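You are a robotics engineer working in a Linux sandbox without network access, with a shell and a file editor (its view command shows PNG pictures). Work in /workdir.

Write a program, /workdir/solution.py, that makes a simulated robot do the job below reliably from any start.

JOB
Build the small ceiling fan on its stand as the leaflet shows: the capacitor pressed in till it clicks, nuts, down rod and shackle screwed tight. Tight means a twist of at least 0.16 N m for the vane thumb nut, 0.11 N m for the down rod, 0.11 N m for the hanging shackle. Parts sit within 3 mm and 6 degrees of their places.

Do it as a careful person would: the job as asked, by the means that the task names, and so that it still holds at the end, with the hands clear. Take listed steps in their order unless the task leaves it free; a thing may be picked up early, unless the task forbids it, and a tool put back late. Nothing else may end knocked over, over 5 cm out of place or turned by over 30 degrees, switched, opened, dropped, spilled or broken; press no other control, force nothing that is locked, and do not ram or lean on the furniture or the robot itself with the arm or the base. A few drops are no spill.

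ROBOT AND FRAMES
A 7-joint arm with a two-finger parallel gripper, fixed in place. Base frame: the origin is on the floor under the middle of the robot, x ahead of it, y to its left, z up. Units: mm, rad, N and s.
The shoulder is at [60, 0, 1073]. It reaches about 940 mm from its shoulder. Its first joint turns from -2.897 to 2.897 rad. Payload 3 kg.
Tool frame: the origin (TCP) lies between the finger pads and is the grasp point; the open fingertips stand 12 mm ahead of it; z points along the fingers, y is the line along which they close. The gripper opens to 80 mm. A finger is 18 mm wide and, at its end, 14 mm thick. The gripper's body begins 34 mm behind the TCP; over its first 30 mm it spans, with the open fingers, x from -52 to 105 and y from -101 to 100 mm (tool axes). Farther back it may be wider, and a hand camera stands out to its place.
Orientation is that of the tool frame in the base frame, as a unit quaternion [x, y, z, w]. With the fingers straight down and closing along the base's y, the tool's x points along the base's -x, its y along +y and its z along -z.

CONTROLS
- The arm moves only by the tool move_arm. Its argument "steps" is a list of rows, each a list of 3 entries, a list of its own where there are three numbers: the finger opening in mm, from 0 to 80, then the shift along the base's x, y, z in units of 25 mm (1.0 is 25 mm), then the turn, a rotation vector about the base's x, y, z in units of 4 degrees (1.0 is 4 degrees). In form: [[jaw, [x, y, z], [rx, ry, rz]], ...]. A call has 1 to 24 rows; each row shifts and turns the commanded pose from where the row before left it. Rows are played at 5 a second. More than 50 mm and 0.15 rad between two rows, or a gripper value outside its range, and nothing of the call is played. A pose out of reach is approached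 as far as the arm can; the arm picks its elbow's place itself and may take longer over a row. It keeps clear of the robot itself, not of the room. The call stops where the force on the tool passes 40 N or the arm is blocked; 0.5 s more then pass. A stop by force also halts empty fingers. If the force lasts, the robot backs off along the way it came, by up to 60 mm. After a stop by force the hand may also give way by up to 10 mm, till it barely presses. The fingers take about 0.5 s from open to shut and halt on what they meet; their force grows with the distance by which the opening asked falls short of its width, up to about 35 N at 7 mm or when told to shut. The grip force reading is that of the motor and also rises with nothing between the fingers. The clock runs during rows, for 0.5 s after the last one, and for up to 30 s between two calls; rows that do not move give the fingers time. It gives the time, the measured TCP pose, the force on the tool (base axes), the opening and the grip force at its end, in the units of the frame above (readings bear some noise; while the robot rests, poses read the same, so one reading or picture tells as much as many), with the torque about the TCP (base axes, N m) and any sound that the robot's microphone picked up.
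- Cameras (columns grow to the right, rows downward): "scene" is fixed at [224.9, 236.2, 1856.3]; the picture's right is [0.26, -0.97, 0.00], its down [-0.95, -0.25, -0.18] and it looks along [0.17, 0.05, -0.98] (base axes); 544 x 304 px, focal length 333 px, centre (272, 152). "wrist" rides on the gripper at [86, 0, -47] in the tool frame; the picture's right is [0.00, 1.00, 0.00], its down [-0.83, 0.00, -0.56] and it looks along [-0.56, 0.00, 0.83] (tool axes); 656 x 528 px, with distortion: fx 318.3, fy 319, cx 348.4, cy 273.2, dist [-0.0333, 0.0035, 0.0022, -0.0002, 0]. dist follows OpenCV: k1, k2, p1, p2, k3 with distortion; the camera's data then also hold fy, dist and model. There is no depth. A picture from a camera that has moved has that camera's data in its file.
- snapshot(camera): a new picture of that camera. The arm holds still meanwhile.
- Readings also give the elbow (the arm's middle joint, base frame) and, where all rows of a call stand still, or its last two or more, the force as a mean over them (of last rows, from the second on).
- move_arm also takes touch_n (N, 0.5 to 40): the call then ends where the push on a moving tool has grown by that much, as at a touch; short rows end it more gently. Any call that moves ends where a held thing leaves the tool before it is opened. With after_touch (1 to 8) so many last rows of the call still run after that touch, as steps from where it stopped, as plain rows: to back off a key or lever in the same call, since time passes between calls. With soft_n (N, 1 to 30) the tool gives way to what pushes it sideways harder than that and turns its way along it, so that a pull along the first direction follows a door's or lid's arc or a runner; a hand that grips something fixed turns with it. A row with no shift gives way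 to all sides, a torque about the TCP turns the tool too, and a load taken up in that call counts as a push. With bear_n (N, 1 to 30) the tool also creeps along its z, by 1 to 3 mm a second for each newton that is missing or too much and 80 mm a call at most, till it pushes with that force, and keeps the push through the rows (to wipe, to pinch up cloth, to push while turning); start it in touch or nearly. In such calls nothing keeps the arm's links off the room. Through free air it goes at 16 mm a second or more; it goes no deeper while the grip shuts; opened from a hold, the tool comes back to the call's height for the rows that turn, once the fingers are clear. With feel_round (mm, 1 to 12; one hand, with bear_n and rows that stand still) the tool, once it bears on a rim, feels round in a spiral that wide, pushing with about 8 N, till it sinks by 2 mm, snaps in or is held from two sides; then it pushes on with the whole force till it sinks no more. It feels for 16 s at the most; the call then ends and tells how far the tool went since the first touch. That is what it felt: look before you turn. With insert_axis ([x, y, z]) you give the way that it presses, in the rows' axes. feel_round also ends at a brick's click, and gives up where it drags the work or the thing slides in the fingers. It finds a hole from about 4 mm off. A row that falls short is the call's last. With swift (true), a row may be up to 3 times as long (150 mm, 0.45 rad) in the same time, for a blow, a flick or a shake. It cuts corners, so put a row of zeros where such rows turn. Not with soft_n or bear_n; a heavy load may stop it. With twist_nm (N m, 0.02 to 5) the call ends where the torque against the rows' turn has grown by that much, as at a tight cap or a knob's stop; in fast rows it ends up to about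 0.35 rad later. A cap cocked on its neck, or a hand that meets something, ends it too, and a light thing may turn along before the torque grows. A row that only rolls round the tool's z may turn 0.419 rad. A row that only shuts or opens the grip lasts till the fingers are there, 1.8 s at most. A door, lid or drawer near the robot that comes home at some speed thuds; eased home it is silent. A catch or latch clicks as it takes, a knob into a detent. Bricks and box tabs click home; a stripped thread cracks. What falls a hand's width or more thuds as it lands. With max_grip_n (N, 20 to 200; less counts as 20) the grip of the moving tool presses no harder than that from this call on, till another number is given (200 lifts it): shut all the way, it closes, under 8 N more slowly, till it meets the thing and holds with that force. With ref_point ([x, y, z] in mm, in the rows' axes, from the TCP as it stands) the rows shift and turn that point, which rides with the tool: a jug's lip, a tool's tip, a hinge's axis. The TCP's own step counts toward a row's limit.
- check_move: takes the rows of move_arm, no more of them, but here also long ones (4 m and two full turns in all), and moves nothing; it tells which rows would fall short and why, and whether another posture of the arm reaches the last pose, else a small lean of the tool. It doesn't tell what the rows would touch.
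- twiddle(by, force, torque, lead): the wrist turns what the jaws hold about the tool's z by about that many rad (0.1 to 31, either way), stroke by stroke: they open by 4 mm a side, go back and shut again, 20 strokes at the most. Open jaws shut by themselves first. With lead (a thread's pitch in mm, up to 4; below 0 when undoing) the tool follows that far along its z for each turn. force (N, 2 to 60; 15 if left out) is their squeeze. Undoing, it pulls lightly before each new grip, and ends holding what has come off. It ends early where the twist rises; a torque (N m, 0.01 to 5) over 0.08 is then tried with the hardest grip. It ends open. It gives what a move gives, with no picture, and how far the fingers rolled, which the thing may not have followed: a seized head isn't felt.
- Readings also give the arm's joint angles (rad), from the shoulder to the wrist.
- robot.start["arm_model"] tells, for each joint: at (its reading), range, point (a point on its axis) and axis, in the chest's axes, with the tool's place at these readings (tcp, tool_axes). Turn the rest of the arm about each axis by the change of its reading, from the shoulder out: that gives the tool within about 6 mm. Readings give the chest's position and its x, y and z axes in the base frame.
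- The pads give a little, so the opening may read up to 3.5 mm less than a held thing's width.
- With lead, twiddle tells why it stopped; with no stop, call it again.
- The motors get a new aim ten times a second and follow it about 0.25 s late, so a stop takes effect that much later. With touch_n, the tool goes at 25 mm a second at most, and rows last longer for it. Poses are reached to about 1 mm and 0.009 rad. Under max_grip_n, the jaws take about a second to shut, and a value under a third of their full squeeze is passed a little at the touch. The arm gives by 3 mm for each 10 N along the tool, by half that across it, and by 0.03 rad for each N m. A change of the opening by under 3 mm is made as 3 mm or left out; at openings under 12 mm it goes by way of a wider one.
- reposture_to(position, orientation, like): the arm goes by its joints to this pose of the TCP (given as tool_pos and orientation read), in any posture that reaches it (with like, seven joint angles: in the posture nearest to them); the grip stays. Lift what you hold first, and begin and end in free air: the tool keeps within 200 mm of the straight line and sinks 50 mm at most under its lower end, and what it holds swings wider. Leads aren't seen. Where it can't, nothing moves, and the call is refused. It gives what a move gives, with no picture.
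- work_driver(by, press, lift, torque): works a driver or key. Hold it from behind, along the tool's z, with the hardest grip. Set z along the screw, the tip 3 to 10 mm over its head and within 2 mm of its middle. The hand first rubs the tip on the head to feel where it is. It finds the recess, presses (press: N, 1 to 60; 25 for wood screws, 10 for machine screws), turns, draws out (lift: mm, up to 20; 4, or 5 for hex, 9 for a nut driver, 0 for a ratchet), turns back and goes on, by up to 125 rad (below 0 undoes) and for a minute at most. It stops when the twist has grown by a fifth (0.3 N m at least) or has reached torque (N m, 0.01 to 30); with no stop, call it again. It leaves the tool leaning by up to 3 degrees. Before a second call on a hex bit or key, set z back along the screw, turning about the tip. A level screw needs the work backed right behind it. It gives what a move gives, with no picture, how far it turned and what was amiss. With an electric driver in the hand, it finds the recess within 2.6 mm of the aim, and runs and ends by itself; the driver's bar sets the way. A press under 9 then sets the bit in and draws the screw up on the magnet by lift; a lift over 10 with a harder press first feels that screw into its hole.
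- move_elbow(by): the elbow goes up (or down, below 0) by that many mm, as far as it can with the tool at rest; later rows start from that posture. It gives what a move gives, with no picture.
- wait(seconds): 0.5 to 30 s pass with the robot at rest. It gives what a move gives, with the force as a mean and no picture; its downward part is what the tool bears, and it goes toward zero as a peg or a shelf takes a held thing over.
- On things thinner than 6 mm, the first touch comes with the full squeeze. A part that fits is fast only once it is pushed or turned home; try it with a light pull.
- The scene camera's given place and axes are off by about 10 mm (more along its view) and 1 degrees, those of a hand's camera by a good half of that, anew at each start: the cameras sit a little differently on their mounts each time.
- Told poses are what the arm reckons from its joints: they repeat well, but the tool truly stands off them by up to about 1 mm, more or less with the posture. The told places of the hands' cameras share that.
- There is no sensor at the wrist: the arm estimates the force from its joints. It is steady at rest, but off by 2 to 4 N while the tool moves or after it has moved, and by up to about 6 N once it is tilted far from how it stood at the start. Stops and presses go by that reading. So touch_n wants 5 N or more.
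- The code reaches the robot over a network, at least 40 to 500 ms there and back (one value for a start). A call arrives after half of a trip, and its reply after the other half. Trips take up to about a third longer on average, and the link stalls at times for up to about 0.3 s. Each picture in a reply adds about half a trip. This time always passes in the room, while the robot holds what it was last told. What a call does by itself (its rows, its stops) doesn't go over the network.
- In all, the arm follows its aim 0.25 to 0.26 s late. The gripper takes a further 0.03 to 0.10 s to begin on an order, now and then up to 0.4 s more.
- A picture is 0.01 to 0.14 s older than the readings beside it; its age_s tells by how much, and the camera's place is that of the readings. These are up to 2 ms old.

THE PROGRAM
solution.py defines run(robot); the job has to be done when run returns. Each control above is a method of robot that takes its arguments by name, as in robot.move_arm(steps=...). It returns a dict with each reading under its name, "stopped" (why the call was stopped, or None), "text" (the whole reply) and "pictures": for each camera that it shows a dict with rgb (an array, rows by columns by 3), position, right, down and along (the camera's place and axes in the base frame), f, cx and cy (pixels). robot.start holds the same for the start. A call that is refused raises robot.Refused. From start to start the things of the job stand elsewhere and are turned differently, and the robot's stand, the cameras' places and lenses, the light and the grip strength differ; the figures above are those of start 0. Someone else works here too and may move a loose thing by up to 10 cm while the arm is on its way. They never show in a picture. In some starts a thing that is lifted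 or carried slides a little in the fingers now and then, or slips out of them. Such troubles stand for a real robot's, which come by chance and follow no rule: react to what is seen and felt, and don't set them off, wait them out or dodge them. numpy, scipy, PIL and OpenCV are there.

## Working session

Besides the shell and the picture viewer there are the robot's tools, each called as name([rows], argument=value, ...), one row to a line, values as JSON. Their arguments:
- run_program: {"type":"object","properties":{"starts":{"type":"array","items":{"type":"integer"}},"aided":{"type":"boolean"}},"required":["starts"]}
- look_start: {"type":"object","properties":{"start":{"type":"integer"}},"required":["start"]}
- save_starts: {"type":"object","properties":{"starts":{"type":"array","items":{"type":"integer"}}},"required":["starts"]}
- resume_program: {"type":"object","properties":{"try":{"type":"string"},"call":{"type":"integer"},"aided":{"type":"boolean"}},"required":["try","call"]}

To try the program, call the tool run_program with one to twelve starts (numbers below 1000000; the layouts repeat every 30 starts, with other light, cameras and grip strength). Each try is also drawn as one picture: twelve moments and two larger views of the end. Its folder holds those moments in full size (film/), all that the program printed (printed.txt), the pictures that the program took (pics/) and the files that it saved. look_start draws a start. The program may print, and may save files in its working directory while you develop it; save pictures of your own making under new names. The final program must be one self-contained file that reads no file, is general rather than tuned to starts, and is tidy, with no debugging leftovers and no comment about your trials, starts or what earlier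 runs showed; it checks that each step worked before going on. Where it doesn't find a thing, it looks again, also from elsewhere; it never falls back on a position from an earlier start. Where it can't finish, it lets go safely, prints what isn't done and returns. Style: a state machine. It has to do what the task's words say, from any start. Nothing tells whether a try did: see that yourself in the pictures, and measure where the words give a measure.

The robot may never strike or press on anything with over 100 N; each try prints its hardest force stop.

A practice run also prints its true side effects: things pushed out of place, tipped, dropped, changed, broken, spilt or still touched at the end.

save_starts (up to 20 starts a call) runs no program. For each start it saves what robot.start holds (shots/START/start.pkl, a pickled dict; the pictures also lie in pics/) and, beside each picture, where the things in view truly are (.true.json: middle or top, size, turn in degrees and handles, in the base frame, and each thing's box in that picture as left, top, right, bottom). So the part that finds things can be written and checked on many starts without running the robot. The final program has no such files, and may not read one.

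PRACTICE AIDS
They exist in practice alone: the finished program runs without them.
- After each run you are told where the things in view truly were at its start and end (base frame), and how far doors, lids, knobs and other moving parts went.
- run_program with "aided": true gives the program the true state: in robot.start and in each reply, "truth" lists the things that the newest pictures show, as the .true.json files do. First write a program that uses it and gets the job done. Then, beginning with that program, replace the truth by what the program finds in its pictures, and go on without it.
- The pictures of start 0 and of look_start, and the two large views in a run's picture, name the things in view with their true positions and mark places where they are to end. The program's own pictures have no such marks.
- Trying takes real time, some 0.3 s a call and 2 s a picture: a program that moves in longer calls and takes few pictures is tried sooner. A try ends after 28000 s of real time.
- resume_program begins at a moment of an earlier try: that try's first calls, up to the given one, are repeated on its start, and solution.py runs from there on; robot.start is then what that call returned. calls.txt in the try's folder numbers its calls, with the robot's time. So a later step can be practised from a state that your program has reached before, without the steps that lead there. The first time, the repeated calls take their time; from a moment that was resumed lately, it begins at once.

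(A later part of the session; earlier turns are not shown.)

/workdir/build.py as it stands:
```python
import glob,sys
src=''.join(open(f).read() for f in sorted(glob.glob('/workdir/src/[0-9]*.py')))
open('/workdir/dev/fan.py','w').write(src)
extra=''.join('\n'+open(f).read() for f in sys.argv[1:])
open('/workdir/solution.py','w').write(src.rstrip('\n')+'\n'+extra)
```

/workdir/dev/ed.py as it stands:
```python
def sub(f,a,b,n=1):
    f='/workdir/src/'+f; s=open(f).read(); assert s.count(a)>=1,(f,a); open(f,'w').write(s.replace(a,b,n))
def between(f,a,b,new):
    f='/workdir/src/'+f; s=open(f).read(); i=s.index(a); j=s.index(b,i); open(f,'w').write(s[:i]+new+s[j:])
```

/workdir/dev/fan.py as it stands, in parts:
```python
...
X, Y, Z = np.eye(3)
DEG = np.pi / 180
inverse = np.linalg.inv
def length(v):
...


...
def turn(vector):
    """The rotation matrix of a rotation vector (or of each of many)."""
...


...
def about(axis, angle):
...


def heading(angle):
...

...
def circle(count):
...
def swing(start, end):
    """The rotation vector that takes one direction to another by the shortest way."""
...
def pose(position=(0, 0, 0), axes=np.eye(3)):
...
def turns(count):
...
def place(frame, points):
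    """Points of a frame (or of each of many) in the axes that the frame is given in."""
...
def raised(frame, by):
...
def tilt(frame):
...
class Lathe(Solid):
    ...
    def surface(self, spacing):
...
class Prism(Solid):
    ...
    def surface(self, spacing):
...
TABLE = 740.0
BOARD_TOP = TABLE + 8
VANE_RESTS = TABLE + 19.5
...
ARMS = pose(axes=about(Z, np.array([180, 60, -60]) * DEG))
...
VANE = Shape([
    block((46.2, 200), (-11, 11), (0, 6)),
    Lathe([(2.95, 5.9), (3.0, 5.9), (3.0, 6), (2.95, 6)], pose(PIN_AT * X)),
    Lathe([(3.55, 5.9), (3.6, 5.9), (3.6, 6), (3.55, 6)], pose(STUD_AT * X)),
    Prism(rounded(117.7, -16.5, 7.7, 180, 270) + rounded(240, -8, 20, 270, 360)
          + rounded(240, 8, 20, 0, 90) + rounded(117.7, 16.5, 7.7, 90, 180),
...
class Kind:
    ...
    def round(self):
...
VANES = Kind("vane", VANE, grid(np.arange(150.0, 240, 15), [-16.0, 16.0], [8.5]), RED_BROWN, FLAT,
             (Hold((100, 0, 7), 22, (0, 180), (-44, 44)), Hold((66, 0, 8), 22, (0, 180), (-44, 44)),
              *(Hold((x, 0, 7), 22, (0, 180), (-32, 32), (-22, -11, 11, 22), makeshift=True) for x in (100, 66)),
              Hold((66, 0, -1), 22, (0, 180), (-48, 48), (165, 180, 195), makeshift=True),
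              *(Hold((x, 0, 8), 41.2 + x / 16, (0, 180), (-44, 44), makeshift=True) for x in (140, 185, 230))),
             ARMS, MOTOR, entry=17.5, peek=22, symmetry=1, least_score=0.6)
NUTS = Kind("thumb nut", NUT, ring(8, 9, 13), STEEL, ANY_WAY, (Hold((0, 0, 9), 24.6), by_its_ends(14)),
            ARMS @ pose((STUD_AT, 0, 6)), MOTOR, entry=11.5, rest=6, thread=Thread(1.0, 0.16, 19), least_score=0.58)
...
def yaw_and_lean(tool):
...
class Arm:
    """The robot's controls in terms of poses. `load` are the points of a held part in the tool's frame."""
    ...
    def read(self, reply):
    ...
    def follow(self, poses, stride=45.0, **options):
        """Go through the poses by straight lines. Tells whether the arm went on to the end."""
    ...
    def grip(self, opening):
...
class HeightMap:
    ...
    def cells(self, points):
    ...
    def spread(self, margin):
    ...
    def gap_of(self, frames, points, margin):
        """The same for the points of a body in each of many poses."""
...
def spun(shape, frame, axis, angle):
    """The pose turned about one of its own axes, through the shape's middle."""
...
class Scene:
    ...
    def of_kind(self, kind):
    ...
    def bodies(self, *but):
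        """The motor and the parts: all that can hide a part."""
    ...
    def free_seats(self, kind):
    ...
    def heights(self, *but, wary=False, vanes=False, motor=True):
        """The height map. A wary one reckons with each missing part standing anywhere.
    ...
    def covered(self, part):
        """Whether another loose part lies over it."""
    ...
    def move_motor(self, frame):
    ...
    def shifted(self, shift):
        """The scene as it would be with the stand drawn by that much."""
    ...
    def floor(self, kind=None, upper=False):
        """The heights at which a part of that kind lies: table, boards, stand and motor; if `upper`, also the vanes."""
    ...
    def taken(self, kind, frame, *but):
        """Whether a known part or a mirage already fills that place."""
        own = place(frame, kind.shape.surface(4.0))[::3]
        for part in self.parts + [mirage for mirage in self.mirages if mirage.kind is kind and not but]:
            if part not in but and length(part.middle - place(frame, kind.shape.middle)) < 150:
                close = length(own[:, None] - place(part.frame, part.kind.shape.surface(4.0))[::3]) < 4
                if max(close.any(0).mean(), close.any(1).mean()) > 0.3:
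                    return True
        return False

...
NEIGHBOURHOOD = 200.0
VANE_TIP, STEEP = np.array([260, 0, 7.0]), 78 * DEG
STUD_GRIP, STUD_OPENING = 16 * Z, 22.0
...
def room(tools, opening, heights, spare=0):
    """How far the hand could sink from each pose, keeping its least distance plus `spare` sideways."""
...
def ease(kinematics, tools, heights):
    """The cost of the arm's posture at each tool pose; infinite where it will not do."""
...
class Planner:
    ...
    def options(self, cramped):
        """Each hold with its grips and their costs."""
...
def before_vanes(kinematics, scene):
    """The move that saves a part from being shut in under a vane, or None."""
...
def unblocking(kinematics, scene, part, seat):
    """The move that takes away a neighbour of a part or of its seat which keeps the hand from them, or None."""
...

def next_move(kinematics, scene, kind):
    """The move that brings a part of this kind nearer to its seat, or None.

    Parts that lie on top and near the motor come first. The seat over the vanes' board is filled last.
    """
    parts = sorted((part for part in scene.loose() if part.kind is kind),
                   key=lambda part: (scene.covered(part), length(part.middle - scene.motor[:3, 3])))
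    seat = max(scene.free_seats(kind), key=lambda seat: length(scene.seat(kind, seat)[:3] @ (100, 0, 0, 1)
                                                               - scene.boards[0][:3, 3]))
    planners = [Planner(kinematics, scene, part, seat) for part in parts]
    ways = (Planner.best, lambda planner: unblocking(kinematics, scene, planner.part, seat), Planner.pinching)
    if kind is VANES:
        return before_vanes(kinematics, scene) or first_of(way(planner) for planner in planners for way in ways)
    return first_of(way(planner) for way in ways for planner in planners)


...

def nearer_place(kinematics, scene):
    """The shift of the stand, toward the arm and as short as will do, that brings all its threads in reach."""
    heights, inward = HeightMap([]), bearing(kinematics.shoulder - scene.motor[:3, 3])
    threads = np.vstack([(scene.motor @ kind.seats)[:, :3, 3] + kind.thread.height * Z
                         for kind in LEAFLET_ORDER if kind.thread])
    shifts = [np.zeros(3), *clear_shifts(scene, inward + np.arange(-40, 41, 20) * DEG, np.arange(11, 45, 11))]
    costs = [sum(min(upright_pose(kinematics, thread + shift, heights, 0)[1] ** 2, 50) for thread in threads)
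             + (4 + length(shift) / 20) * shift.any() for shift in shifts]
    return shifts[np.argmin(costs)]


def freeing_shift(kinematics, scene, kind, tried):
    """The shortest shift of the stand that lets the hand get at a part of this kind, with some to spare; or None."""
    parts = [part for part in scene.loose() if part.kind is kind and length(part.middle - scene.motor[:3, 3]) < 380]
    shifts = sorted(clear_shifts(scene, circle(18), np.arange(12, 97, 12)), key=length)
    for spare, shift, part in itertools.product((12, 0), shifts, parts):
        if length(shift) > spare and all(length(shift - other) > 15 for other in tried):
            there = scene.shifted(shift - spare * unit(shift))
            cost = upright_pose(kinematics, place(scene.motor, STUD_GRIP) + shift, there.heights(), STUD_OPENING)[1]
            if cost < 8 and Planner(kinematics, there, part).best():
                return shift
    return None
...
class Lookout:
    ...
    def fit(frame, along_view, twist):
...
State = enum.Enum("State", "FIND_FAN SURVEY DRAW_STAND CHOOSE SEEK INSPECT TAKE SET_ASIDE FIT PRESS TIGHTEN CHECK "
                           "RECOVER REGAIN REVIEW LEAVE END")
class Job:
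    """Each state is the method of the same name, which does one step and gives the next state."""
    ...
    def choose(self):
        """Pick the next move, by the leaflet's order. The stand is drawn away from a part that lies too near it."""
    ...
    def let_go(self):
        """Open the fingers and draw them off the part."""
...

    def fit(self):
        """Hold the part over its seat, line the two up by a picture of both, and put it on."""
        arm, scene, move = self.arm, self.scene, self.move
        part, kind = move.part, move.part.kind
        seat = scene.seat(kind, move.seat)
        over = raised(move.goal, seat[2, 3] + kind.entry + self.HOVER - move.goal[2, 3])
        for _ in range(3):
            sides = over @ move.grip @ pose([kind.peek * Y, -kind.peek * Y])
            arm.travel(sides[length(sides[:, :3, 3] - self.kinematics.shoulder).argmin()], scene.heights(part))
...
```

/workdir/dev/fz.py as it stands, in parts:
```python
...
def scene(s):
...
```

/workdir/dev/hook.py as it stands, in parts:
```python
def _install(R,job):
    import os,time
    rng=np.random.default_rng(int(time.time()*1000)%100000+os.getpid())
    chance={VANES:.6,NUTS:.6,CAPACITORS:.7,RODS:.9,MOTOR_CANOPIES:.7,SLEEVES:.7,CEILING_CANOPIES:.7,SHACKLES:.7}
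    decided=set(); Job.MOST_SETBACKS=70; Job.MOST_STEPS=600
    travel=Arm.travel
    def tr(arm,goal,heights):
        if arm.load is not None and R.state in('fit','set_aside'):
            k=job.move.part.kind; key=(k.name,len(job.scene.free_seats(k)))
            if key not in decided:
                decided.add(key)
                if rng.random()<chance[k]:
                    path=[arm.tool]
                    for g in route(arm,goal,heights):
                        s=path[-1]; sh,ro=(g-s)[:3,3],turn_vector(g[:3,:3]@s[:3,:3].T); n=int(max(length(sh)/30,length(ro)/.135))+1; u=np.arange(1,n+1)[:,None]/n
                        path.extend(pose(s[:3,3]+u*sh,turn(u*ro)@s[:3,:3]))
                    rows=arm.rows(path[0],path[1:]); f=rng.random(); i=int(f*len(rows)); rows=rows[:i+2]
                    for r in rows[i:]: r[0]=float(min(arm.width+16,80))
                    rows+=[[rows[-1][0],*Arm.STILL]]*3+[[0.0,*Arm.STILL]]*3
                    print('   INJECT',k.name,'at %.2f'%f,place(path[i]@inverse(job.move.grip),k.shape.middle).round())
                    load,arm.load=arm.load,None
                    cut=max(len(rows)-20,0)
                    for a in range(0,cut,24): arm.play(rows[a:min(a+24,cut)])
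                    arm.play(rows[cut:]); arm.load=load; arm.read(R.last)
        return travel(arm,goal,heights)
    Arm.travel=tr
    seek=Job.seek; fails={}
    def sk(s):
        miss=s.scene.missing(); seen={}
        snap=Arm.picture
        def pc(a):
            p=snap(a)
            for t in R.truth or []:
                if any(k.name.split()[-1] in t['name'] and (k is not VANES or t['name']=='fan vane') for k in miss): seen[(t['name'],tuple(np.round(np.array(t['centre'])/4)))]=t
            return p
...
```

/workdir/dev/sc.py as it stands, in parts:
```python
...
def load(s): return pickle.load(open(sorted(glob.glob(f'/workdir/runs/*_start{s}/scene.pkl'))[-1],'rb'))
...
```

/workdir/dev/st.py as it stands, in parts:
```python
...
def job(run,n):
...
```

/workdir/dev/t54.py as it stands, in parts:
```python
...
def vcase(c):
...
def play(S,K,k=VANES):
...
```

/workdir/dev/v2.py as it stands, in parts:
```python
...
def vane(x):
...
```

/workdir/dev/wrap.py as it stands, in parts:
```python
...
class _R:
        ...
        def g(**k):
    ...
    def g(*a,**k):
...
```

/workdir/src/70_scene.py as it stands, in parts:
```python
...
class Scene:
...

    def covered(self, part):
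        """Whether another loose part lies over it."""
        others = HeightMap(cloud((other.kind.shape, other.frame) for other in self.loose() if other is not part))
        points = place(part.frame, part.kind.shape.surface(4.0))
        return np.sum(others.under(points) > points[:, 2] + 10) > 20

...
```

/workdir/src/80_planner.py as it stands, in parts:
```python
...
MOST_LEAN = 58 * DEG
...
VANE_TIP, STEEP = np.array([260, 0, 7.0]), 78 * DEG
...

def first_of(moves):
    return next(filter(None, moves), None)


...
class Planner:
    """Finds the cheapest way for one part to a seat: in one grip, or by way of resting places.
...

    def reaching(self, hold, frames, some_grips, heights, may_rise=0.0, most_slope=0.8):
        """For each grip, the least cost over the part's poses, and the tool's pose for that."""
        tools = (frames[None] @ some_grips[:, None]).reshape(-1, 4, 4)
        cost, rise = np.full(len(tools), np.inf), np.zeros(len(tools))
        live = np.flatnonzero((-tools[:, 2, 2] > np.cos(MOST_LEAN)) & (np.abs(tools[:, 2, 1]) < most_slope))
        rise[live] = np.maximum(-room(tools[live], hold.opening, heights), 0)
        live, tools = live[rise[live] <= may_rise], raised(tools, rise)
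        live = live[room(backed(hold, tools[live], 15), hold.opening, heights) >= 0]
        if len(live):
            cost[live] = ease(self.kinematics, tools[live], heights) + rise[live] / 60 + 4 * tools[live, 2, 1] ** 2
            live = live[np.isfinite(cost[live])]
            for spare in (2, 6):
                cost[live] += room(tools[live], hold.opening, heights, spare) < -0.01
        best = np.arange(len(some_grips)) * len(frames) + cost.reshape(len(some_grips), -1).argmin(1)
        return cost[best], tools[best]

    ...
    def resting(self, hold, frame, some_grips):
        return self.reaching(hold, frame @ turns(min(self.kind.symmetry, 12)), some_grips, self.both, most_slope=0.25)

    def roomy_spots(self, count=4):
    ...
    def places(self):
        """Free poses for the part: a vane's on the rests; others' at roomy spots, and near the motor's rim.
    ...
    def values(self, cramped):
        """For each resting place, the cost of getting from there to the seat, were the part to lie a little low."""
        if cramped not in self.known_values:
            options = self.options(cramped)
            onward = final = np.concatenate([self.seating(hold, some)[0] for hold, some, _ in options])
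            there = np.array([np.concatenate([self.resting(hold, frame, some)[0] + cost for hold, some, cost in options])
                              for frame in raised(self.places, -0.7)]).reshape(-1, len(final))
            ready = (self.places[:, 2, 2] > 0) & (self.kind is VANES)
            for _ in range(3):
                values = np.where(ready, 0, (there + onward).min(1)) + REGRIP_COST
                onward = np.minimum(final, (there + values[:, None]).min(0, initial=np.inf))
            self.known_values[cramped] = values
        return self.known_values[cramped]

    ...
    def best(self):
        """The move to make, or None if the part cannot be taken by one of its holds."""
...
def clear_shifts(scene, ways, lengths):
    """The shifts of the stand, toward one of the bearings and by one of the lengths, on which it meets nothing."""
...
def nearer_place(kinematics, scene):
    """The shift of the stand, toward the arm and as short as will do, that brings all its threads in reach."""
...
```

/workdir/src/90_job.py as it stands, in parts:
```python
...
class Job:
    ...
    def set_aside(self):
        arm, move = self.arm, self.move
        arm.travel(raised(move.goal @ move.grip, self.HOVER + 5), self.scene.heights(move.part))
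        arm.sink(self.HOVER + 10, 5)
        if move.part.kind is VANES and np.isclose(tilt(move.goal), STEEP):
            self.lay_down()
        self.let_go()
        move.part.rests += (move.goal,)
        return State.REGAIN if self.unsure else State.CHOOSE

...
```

```bash
cd /workdir/dev; export OMP_NUM_THREADS=1; cat > e1.py <<'E'
from ed import *
sub('80_planner.py','''    def reaching(self, hold, frames, some_grips, heights, may_rise=0.0, most_slope=0.8):
''','''    def reaching(self, hold, frames, some_grips, heights, may_rise=0.0, most_slope=0.8, most_lean=MOST_LEAN):
''')
sub('80_planner.py','np.cos(MOST_LEAN))','np.cos(most_lean))')
sub('80_planner.py','''        return self.reaching(hold, frame @ turns(min(self.kind.symmetry, 12)), some_grips, self.both, most_slope=0.25)
''','''        return self.reaching(hold, frame @ turns(min(self.kind.symmetry, 12)), some_grips, self.both, most_slope=0.25,
                             most_lean=MOST_LEAN + 17 * DEG * on_its_tip(self.kind, frame))
''')
sub('80_planner.py','''def first_of(''','''def on_its_tip(kind, frame):
    return kind is VANES and np.isclose(tilt(frame), STEEP)


def first_of(''')
sub('90_job.py','move.part.kind is VANES and np.isclose(tilt(move.goal), STEEP)','on_its_tip(move.part.kind, move.goal)')
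E
python e1.py; cd ..; python build.py dev/wrap.py; cd dev; cat > t55.py <<'E'
from t54 import *
import fz
C=pickle.load(open('vcases_026.pkl','rb')); ims=[]
for c in C:
    if (c['run'],c['n'])==('026_start50',72):
        S,K=vcase(c); p=S.parts[-1]
        for sh in clear_shifts(S,circle(36),np.arange(12,220,12)):
            if length(sh)>80: print(sh.round(),bool(Planner(K,S.shifted(sh),p).best()),end='; ')
        print()
    if (c['run'],c['n'])==('026_start55',70): print(play(*vcase(c)))
for s in range(0,30,3):
    S,K=fz.scene(s); S.move_motor(pose(nearer_place(K,S))@S.motor)
    V=sorted(S.of_kind(VANES),key=lambda p:length(p.middle-S.motor[:3,3])); o=[]
    for i in(0,2):
        f=V[i].frame; V[i].frame=raised(spun(VANE,f,X,np.pi),-2.5); m=Planner(K,S,V[i]).best(); V[i].frame=f
        lean=lambda T:np.degrees(length(yaw_and_lean(T)[1]))
        o.append(m and '%.0f/%.0f t%.0f c%.0f cam%d'%(lean(m.tool),lean(m.goal@m.grip),np.degrees(tilt(m.goal)),m.cost,m.grip[0,0]>0))
    print(s,o,flush=True)
E
python t55.py
```

```text
[-73. -42.   0.] False; [-83. -48.   0.] False; [-64. -54.   0.] False; [-74. -62.   0.] False; [-83. -69.   0.] False; [-92. -77.   0.] False; [-101.  -85.    0.] True; [-110.  -93.    0.] True; [-120. -100.    0.] True; [-129. -108.    0.] True; [-138. -116.    0.] True; [-147. -123.    0.] True; [-156. -131.    0.] True; [-165. -139.    0.] True; 
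van(447,448) H4 42/36 t165 c39 | van(341,503) H4 36/66 t78 c15 | van(341,503) H0 8/8 seat c1 | van(277,559) H0 0/0 seat c4 | van(213,615) H0 12/12 seat c1
0 [None, '31/74 t78 c21 cam0']
3 [None, None]
6 [None, '31/74 t78 c22 cam0']
9 [None, '48/54 t78 c16 cam1']
12 ['32/70 t78 c20 cam1', '31/74 t78 c21 cam0']
15 [None, '31/74 t78 c22 cam0']
18 ['32/70 t78 c17 cam1', '31/74 t78 c22 cam0']
21 [None, '48/54 t78 c16 cam1']
24 [None, None]
27 ['32/70 t78 c17 cam1', '31/74 t78 c22 cam0']
```

```bash
cd /workdir/dev; export OMP_NUM_THREADS=1; cat > e1.py <<'E'
from ed import *
between('80_planner.py','    def lanes(self):','    @functools.cached_property\n    def places','''    def lanes(self):
        """Poses for a vane on its free rests, flat or a little rolled.

        An overturned one lies either way round, or stands on its tip to be laid down right side up.
        """
        lanes = self.scene.boards[0] @ pose([(-150, y, VANE_RESTS - BOARD_TOP) for y in (-85, 0, 85)])
        attitudes = spun(VANE, pose(), X, np.array([0, -15, 15]) * DEG)
        if self.part.frame[2, 2] < 0:
            attitudes = np.array([*pose(axes=about(X, np.pi)) @ attitudes, *pose(265 * X, about(Y, np.pi)) @ attitudes,
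                                  pose(VANE_TIP, about(Y, STEEP)) @ pose(-VANE_TIP)])
        points = VANE.surface(4.0)
        frames = (lanes[self.both.gap_of(lanes, points, 8) > -0.8, None] @ attitudes).reshape(-1, 4, 4)
        frames = raised(frames, 0.3 - self.both.gap_of(frames, points, 0))
        return frames[place(frames, points)[..., 2].min(1) < VANE_RESTS + 2]

''')
E
python e1.py; cd ..; python build.py dev/wrap.py; cd dev; cat > t55.py <<'E'
from t54 import *
import fz
for s in list(range(int(sys.argv[1]),30,4)):
    S,K=fz.scene(s); S.move_motor(pose(nearer_place(K,S))@S.motor)
    V=sorted(S.of_kind(VANES),key=lambda p:length(p.middle-S.motor[:3,3])); o=[]
    for i in(0,2):
        f=V[i].frame; V[i].frame=raised(spun(VANE,f,X,np.pi),-2.5); oo=[]
        for _ in range(3):
            m=Planner(K,S,V[i]).best()
            lean=lambda T:np.degrees(length(yaw_and_lean(T)[1]))
            oo.append(m and '%.0f/%.0f t%.0f c%.0f cam%d'%(lean(m.tool),lean(m.goal@m.grip),np.degrees(tilt(m.goal)),m.cost,m.grip[0,0]>0))
            if not m or m.goal[2,2]>0: break
            V[i].frame=m.goal
        V[i].frame=f; o.append(oo)
    print(s,o,flush=True)
E
python t55.py 0 & python t55.py 3; wait
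```

```text
0 [['36/36 t180 c26 cam1', '32/70 t78 c13 cam0'], ['16/4 t165 c25 cam1', '28/74 t78 c14 cam0']]
3 [['16/4 t165 c27 cam0', '32/70 t78 c13 cam0'], ['8/8 t180 c26 cam0', '28/74 t78 c13 cam0']]
4 [['32/70 t78 c17 cam1'], ['4/4 t180 c25 cam1', '28/74 t78 c13 cam0']]
7 [['16/4 t165 c26 cam0', '28/74 t78 c13 cam0'], ['28/74 t78 c16 cam0']]
8 [['31/74 t78 c17 cam1'], ['15/0 t165 c26 cam0', '32/70 t78 c12 cam0']]
11 [['15/0 t165 c27 cam0', '28/74 t78 c15 cam0'], ['48/54 t78 c17 cam1']]
15 [['4/4 t180 c30 cam0', '28/74 t78 c16 cam0'], ['31/74 t78 c22 cam0']]
12 [['36/36 t180 c26 cam1', '32/70 t78 c13 cam0'], ['16/4 t165 c24 cam1', '28/74 t78 c13 cam0']]
16 [[None], ['50/54 t78 c18 cam1']]
19 [['15/0 t165 c26 cam0', '32/70 t78 c13 cam0'], ['35/70 t78 c17 cam0']]
23 [['35/70 t78 c17 cam1'], ['28/74 t78 c17 cam0']]
20 [[None], ['28/74 t78 c17 cam0']]
27 [['32/70 t78 c17 cam1'], ['4/4 t180 c26 cam1', '28/74 t78 c14 cam0']]
24 [['16/4 t165 c28 cam0', '28/74 t78 c15 cam0'], [None]]
28 [[None], ['48/54 t78 c15 cam1']]
```

```bash
cd /workdir/dev; export OMP_NUM_THREADS=1; cat > e1.py <<'E'
from ed import *
between('80_planner.py','def next_move(','def nearer_place','''def due(scene, kind):
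    """The loose parts of a kind, those on top and near the motor first. A vane off its board goes before all others."""
    parts = sorted((part for part in scene.loose() if part.kind is kind),
                   key=lambda part: (scene.covered(part), length(part.middle - scene.motor[:3, 3])))
    fallen = kind is VANES and parts and length(parts[0].middle - scene.boards[0][:3, 3]) > 150
    return parts[:1] if fallen else parts


def next_move(kinematics, scene, kind):
    """The move that brings a part of this kind nearer to a seat, or None. The seat over the vanes' board comes last."""
    seat = max(scene.free_seats(kind),
               key=lambda seat: length(place(scene.seat(kind, seat), 100 * X) - scene.boards[0][:3, 3]))
    planners = [Planner(kinematics, scene, part, seat) for part in due(scene, kind)]
    ways = (Planner.best, lambda planner: unblocking(kinematics, scene, planner.part, seat), Planner.pinching)
    first = before_vanes(kinematics, scene) if kind is VANES else None
    return first or first_of(way(planner) for way in ways for planner in planners)


def clear_shifts(scene, ways, lengths):
    """The shifts of the stand, toward one of the bearings and by one of the lengths, on which it meets nothing.

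    Its feet stay on what is known to be table.
    """
    loose, ground = scene.loose(), scene.floor()
    ground.tops[ground.cells(scene.table)] = BOARD_TOP
    around = scene.heights(*(part for part in scene.parts if part not in loose), motor=False)
    fan = np.vstack([place(frame, shape.surface(4.0)) for shape, frame in scene.bodies(*loose)])
    feet = place(scene.motor @ ARMS, 150 * X[None])[:, 0]
    for way in heading(ways):
        along = np.outer(lengths, way)
        on_table = ground.spread(60)[ground.cells(feet + along[:, None])].min(1) > TABLE
        yield from along[np.cumprod(on_table & (around.gap_of(pose(along), fan, 4) > -0.5)).astype(bool)]


''')
sub('80_planner.py','''    parts = [part for part in scene.loose() if part.kind is kind and length(part.middle - scene.motor[:3, 3]) < 380]
    shifts = sorted(clear_shifts(scene, circle(18), np.arange(12, 97, 12)), key=length)
''','''    parts = [part for part in due(scene, kind) if length(part.middle - scene.motor[:3, 3]) < 380]
    shifts = sorted(clear_shifts(scene, circle(18), np.arange(12, 169, 12)), key=length)
''')
sub('80_planner.py','''        return self.reaching(hold, frame @ turns(min(self.kind.symmetry, 12)), some_grips, self.both, most_slope=0.25,
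                             most_lean=MOST_LEAN + 17 * DEG * on_its_tip(self.kind, frame))
''','''        """The costs and tool poses for setting the part down in a pose, and for laying it down from its tip."""
        frames, tipped = frame @ turns(min(self.kind.symmetry, 12)), on_its_tip(self.kind, frame)
        cost, tools = self.reaching(hold, frames, some_grips, self.both, most_slope=0.25,
                                    most_lean=75 * DEG if tipped else MOST_LEAN)
        for k in np.flatnonzero(np.isfinite(cost) & tipped):
            path = laying_down(frame, some_grips[k])[1]
            free = room(path, hold.opening, self.both).min() > 0
            cost[k] += ease(self.kinematics, path, self.both).max() / 4 if free else np.inf
        return cost, tools
''')
sub('80_planner.py','''def first_of(''','''def laying_down(frame, grip):
    """The way from a vane's standing on its tip to its lying on the rests: its last pose, and the tool's poses.

    The vane swings about its tip and turns between the pads, while the tool comes upright.
    """
    tip, start, shares = place(frame, VANE_TIP), frame @ grip, np.linspace(0.1, 1, 10)[:, None]
    tips = tip + shares ** 8 * (VANE_RESTS + 1 + VANE_TIP[2] - tip[2]) * Z
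    vanes = pose(tips, turn(-shares * STEEP * frame[:3, 1])) @ pose(-tip) @ frame
    axes = turn(shares ** 2 * swing(start[:3, 2], -Z)) @ start[:3, :3]
    return vanes[-1], pose(place(vanes, VANE_PIVOT[None])[:, 0], axes) @ pose(-place(inverse(grip), VANE_PIVOT))


def first_of(''')
sub('80_planner.py','VANE_TIP, STEEP = np.array([260, 0, 7.0]), 78 * DEG','VANE_TIP, VANE_PIVOT, STEEP = np.array([260, 0, 7.0]), np.array([66, 0, 3.0]), 78 * DEG')
between('90_job.py','        if on_its_tip(','    def fit(self)','''        if on_its_tip(move.part.kind, move.goal):
            flat, path = laying_down(move.goal, move.grip)
            arm.follow(path, 8.0)
            move.grip = inverse(flat) @ arm.tool
        self.let_go()
        move.part.rests += (move.goal,)
        return State.REGAIN if self.unsure else State.CHOOSE

''')
sub('70_scene.py','''        """Whether a known part or a mirage already fills that place."""
        own = place(frame, kind.shape.surface(4.0))[::3]
        for part in self.parts + [''','''        """Whether a known part or a mirage already fills that place. A vane can only be mistaken for a vane."""
        own, known = place(frame, kind.shape.surface(4.0))[::3], self.of_kind(kind) if kind is VANES else self.parts
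        for part in known + [''')
E
python e1.py; cd ..; python build.py dev/wrap.py; cd dev; (python t55.py 0; python t53.py 026 | cut -c1-150 | head -3) & (python t54.py vcases_026.pkl 0; python t54.py vcases_026.pkl 1); wait; python - <<'E'
import fz
from fan import *
for s in (5,9,11,14,16,21,26,28):
    S,K=fz.scene(s); print(s,nearer_place(K,S).round(),end='; ')
E
```

```text
026_start45 63 3s van(511,469) H0 17/0 seat c1 | van(258,610) H0 4/4 seat c1 | van(194,667) H0 4/4 seat c3
026_start47 246 4s van(363,527) H1 8/4 seat c7 | van(286,607) H0 8/8 seat c1
0 [[None], ['4/4 t180 c26 cam1', '32/70 t78 c14 cam0']]
026_start47 583 4s van(378,286) H0 16/16 seat c2 | van(338,528) H0 15/12 seat c1
026_start49 140 0s van(303,587) H0 4/4 seat c3 | van(241,649) H0 8/8 seat c1
4 [[None], ['4/4 t180 c26 cam1', '28/74 t78 c14 cam0']]
8 [[None], [None]]
12 [[None], ['4/4 t180 c26 cam1', '28/74 t78 c13 cam0']]
16 [[None], [None]]
20 [[None], ['28/74 t78 c18 cam0']]
24 [[None], [None]]
28 [[None], ['48/54 t78 c16 cam1']]
026_start50 72 18s FAIL
026_start55 270 6s van(287,528) H3 20/21 t15 c12 | van(447,448) H4 37/32 t165 c35 | van(341,503) H0 0/0 seat c4 | van(250,529) H4 32/70 t78 c13 | van(213,616) H0 12/12 seat c1
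026_start83 211 1s van(172,642) H0 13/8 seat c4 | van(77,695) H0 4/4 seat c2
026_start47 130 3s van(344,545) H0 12/12 seat c1 | van(286,607) H0 0/0 seat c3
026_start47 315 5s van(379,285) H0 11/16 seat c2 | van(286,607) H0 8/8 seat c1
026_start49 65 1s van(387,513) H0 6/0 seat c3 | van(299,586) H0 4/4 seat c3 | van(241,649) H0 8/8 seat c1
026_start49 217 0s van(408,635) H0 6/0 seat c0
026_start55 70 9s FAIL
026_start83 137 7s thu(456,239) H2 27/21 t90 c17 | van(420,367) H1 30/28 seat c6 | van(139,636) H0 12/12 seat c1 | van(77,695) H0 4/4 seat c2
026_start83 287 0s van(101,687) H1 10/4 seat c7
026_start45 63 [([511.0, 469.0, 825.0], 17)] -> [([511.0, 469.0, 824.0], 17)] 15s
026_start47 130 [([549.0, 354.0, 826.0], 7)] -> [([548.0, 355.0, 826.0], 7), ([548.0, 355.0, 826.0], 7), ([548.0, 355.0, 826.0], 7)] 15s
026_start47 246 [([364.0, 527.0, 755.0], 7)] -> [([363.0, 527.0, 755.0], 7), ([363.0, 527.0, 755.0], 7), ([363.0, 527.0, 755.0], 7)] 14s
5 [-33.  -2.   0.]; 9 [-30. -32.   0.]; 11 [-30. -13.   0.]; 14 [ -4. -33.   0.]; 16 [-41. -17.   0.]; 21 [-30. -13.   0.]; 26 [-30. -13.   0.]; 28 [-32. -30.   0.]; 
```

```bash
cd /workdir/dev; export OMP_NUM_THREADS=1; cat > t56.py <<'E'
from t54 import *
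import fz
for s in (0,8,16,24):
    S,K=fz.scene(s); S.move_motor(pose(nearer_place(K,S))@S.motor)
    V=sorted(S.of_kind(VANES),key=lambda p:length(p.middle-S.motor[:3,3]))
    for v in V[:2]: v.seat=V.index(v)
    seats=sorted(range(3),key=lambda seat:-length(place(S.seat(VANES,seat),100*X)-S.boards[0][:3,3]))
    for v,n in zip(V[:2],seats): v.seat=n; v.frame=S.seat(VANES,n)
    p=V[2]; p.frame=raised(spun(VANE,p.frame,X,np.pi),-2.5); P=Planner(K,S,p); h,g,_=P.options(False)[4]
    for fr in P.places:
        if on_its_tip(VANES,fr):
            c,_=P.reaching(h,fr[None],g,P.both,most_slope=.25,most_lean=75*DEG); k=np.flatnonzero(np.isfinite(c))
            R=np.array([room(laying_down(fr,g[i])[1],h.opening,P.both) for i in k]); E=np.array([ease(K,laying_down(fr,g[i])[1],P.both) for i in k])
            print(s,fr[:3,3].round(),len(k),'room ok',(R.min(1)>0).sum() if len(k) else 0,R.max(0).round() if len(k) else 0,'ease ok',np.isfinite(E.max(1)).sum() if len(k) else 0,E.min(0).round(1) if len(k) else 0)
    m=P.best(); print('  ->',m and (round(np.degrees(tilt(m.goal))),round(m.cost)))
C=pickle.load(open('vcases_026.pkl','rb'))
for c in C:
    if (c['run'],c['n'])==('026_start50',72):
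        S,K=vcase(c); p=S.parts[-1]
        for sh in clear_shifts(S,circle(18),np.arange(12,220,12)):
            if length(sh)>80: print(sh.round(),bool(Planner(K,S.shifted(sh),p).best()),end='; ')
        print(S.table.min(0),S.table.max(0),len(S.table))
E
python t56.py
```

```text
0 [ 262.  556. 1002.] 45 room ok 45 [162. 145. 145. 129. 110.  90.  68.  46.  28.  15.] ease ok 0 [2.3 2.1 1.9 1.9 1.8 1.8 2.  2.4 inf 2.3]
0 [ 202.  616. 1002.] 54 room ok 54 [162. 145. 145. 129. 110.  90.  68.  46.  28.  15.] ease ok 18 [2.  1.9 1.7 1.6 1.5 1.5 1.5 1.7 2.2 1.6]
0 [ 143.  676. 1002.] 54 room ok 54 [162. 145. 145. 129. 110.  90.  68.  46.  28.  15.] ease ok 36 [1.7 1.6 1.5 1.4 1.3 1.2 1.2 1.7 1.5 1.6]
  -> (180, 25)
8 [ 384.  481. 1002.] 28 room ok 28 [159. 144. 144. 128. 109.  89.  67.  46.  27.  15.] ease ok 0 [3.4 3.3 3.1 2.8 2.7 2.6 3.  inf inf inf]
8 [ 318.  534. 1002.] 37 room ok 37 [162. 145. 145. 129. 110.  90.  68.  46.  28.  15.] ease ok 0 [2.7 2.6 2.6 2.3 2.2 2.1 2.9 inf inf 2.2]
8 [ 251.  587. 1002.] 39 room ok 39 [162. 145. 145. 129. 110.  90.  68.  46.  28.  15.] ease ok 0 [2.4 2.3 2.2 2.1 2.  1.9 2.2 inf inf 2.3]
  -> None
16 [ 408.  655. 1002.] 30 room ok 30 [159. 144. 144. 128. 110.  89.  68.  46.  28.  15.] ease ok 0 [3.1 3.  2.9 2.8 2.6 2.6 2.8 inf 2.4 1. ]
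16 [ 346.  712. 1002.] 35 room ok 35 [160. 145. 145. 129. 110.  90.  68.  46.  28.  15.] ease ok 18 [2.7 2.6 2.4 2.3 2.2 2.1 2.1 2.4 1.7 1. ]
16 [ 283.  770. 1002.] 43 room ok 43 [159. 143. 144. 129. 110.  89.  68.  46.  28.  15.] ease ok 18 [2.4 2.3 2.2 2.  1.9 1.8 1.9 1.7 0.9 0.9]
  -> None
24 [ 396.  562. 1002.] 24 room ok 24 [159. 144. 144. 129. 110.  89.  68.  46.  27.  15.] ease ok 0 [3.3 3.1 2.9 2.8 2.6 2.6 3.  inf inf 1.6]
24 [ 330.  617. 1002.] 36 room ok 36 [159. 143. 144. 129. 110.  89.  68.  46.  28.  15.] ease ok 0 [2.9 2.7 2.6 2.3 2.4 2.5 2.9 inf inf 1.5]
24 [ 265.  671. 1002.] 39 room ok 39 [163. 145. 145. 129. 110.  90.  68.  46.  28.  15.] ease ok 18 [2.4 2.3 2.2 2.1 2.  1.9 2.1 2.4 2.3 1.6]
  -> (165, 28)
[-64. -54.   0.] False; [-74. -62.   0.] False; [ -3.51  30.34 740.  ] [971.49 905.34 740.  ] 227
```

```bash
cd /workdir/dev; export OMP_NUM_THREADS=1; cat > e1.py <<'E'
from ed import *
sub('80_planner.py','turn(shares ** 2 * swing(','turn(np.minimum(shares / 0.65, 1) ** 2 * swing(')
sub('80_planner.py','150 * X[None]','90 * X[None]')
sub('80_planner.py','ground.spread(60)','ground.spread(70)')
sub('80_planner.py','''            ready = (self.places[:, 2, 2] > 0) & (self.kind is VANES)
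''','''            most = np.full(len(there), 30 if self.scene.fallen(self.part) else np.inf)
            most[(self.places[:, 2, 2] > 0) & (self.kind is VANES)] = 0
''')
sub('80_planner.py','np.where(ready, 0, (there + onward).min(1))','np.minimum((there + onward).min(1), most)')
sub('80_planner.py','''were the part to lie a little low."""
''','''were the part to lie a little low.

        A vane that is right side up on its rests can always be fitted, and a fallen one is better off there anyhow.
        """
''')
sub('80_planner.py','''    fallen = kind is VANES and parts and length(parts[0].middle - scene.boards[0][:3, 3]) > 150
    return parts[:1] if fallen else parts
''','''    return parts[:1] if parts and scene.fallen(parts[0]) else parts
''')
sub('80_planner.py','A vane off its board goes before all others','A fallen vane goes before all others')
sub('70_scene.py','''    def covered(self, part):''','''    def fallen(self, part):
        """Whether it is a vane that lies off its board."""
        return part.kind is VANES and length(part.middle - self.boards[0][:3, 3]) > 150

    def covered(self, part):''')
E
python e1.py; cd ..; python build.py dev/wrap.py; cd dev; (python t55.py 0; python t56.py | grep -- "->") & (python t54.py vcases_026.pkl 0; python t54.py vcases_026.pkl 1) | grep "t50\|t55"; wait
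```

```text
0 [['15/0 t165 c27 cam0', '32/70 t78 c13 cam0'], ['4/4 t180 c26 cam1', '32/70 t78 c14 cam0']]
4 [['16/4 t165 c27 cam0', '32/70 t78 c13 cam0'], ['4/4 t180 c26 cam1', '28/74 t78 c14 cam0']]
8 [[None], ['15/0 t165 c27 cam0', '32/70 t78 c13 cam0']]
12 [[None], ['4/4 t180 c26 cam1', '28/74 t78 c13 cam0']]
16 [[None], ['50/54 t78 c19 cam1']]
20 [[None], ['28/74 t78 c18 cam0']]
24 [[None], [None]]
28 [[None], ['48/54 t78 c16 cam1']]
  -> (165, 25)
  -> (165, 27)
  -> (78, 19)
  -> (165, 28)
026_start50 72 24s stand 132 | van(696,422) H2 12/9 t15 c17 | stand 132 | van(282,571) H0 0/0 seat c2 | van(223,633) H0 0/0 seat c5 | van(164,695) H0 4/4 seat c1
026_start55 270 6s van(287,528) H3 20/21 t15 c12 | van(447,448) H4 37/32 t165 c35 | van(341,503) H0 0/0 seat c4 | van(250,529) H4 32/70 t78 c13 | van(277,560) H0 12/12 seat c1
026_start55 70 9s van(447,448) H4 42/36 t165 c47 | van(277,559) H0 12/12 seat c1 | van(341,503) H4 36/66 t78 c16 | van(277,560) H0 0/0 seat c4 | van(213,615) H0 12/12 seat c1
```

```bash
cd /workdir/dev; cp hook.py hook_all.py; python - <<'E'
s=open('hook_all.py').read()
s=s.replace("    decided=set();","    start=int(os.getcwd().split('start')[-1]); chance[VANES]=.55; chance[NUTS]=.5\n    decided=set();")
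s=s.replace("if key not in decided:","if (key not in decided or k is VANES) and not on_its_tip(k,job.move.goal) and not flip['busy']:")
s=s.replace("    travel=Arm.travel\n","""    flip=dict(todo=start in(0,12,28),busy=False); choose=Job.choose
    def ch(s):
        if R.t>1500 or not s.scene.free_seats(NUTS): return State.LEAVE
        r=choose(s); m=s.move
        if flip['todo'] and r is State.TAKE and m.part.kind is VANES:
            p=m.part; f=p.frame; p.frame=f@pose(3*Z,about(X,np.pi))@pose(-3*Z); n=Planner(s.kinematics,s.scene,p).best()
            if n and on_its_tip(VANES,n.goal): s.move=n; p.doubted=True; flip.update(todo=False,busy=True); print('   INJECT flip')
            else: p.frame=f
        return r
    Job.choose=ch
    travel=Arm.travel
""")
s=s.replace("    seek=Job.seek;","""    sa=Job.set_aside
    def sa2(s):
        r=sa(s); flip['busy']=False; return r
    Job.set_aside=sa2
    seek=Job.seek;""")
open('hook.py','w').write(s)
E
cat hook.py | head -30; cd ..; python build.py dev/wrap.py
```

```text
def _install(R,job):
    import os,time
    rng=np.random.default_rng(int(time.time()*1000)%100000+os.getpid())
    chance={VANES:.6,NUTS:.6,CAPACITORS:.7,RODS:.9,MOTOR_CANOPIES:.7,SLEEVES:.7,CEILING_CANOPIES:.7,SHACKLES:.7}
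    start=int(os.getcwd().split('start')[-1]); chance[VANES]=.55; chance[NUTS]=.5
    decided=set(); Job.MOST_SETBACKS=70; Job.MOST_STEPS=600
    flip=dict(todo=start in(0,12,28),busy=False); choose=Job.choose
    def ch(s):
        if R.t>1500 or not s.scene.free_seats(NUTS): return State.LEAVE
        r=choose(s); m=s.move
        if flip['todo'] and r is State.TAKE and m.part.kind is VANES:
            p=m.part; f=p.frame; p.frame=f@pose(3*Z,about(X,np.pi))@pose(-3*Z); n=Planner(s.kinematics,s.scene,p).best()
            if n and on_its_tip(VANES,n.goal): s.move=n; p.doubted=True; flip.update(todo=False,busy=True); print('   INJECT flip')
            else: p.frame=f
        return r
    Job.choose=ch
    travel=Arm.travel
    def tr(arm,goal,heights):
        if arm.load is not None and R.state in('fit','set_aside'):
            k=job.move.part.kind; key=(k.name,len(job.scene.free_seats(k)))
            if (key not in decided or k is VANES) and not on_its_tip(k,job.move.goal) and not flip['busy']:
                decided.add(key)
                if rng.random()<chance[k]:
                    path=[arm.tool]
                    for g in route(arm,goal,heights):
                        s=path[-1]; sh,ro=(g-s)[:3,3],turn_vector(g[:3,:3]@s[:3,:3].T); n=int(max(length(sh)/30,length(ro)/.135))+1; u=np.arange(1,n+1)[:,None]/n
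                        path.extend(pose(s[:3,3]+u*sh,turn(u*ro)@s[:3,:3]))
                    rows=arm.rows(path[0],path[1:]); f=rng.random(); i=int(f*len(rows)); rows=rows[:i+2]
                    for r in rows[i:]: r[0]=float(min(arm.width+16,80))
                    rows+=[[rows[-1][0],*Arm.STILL]]*3+[[0.0,*Arm.STILL]]*3
```

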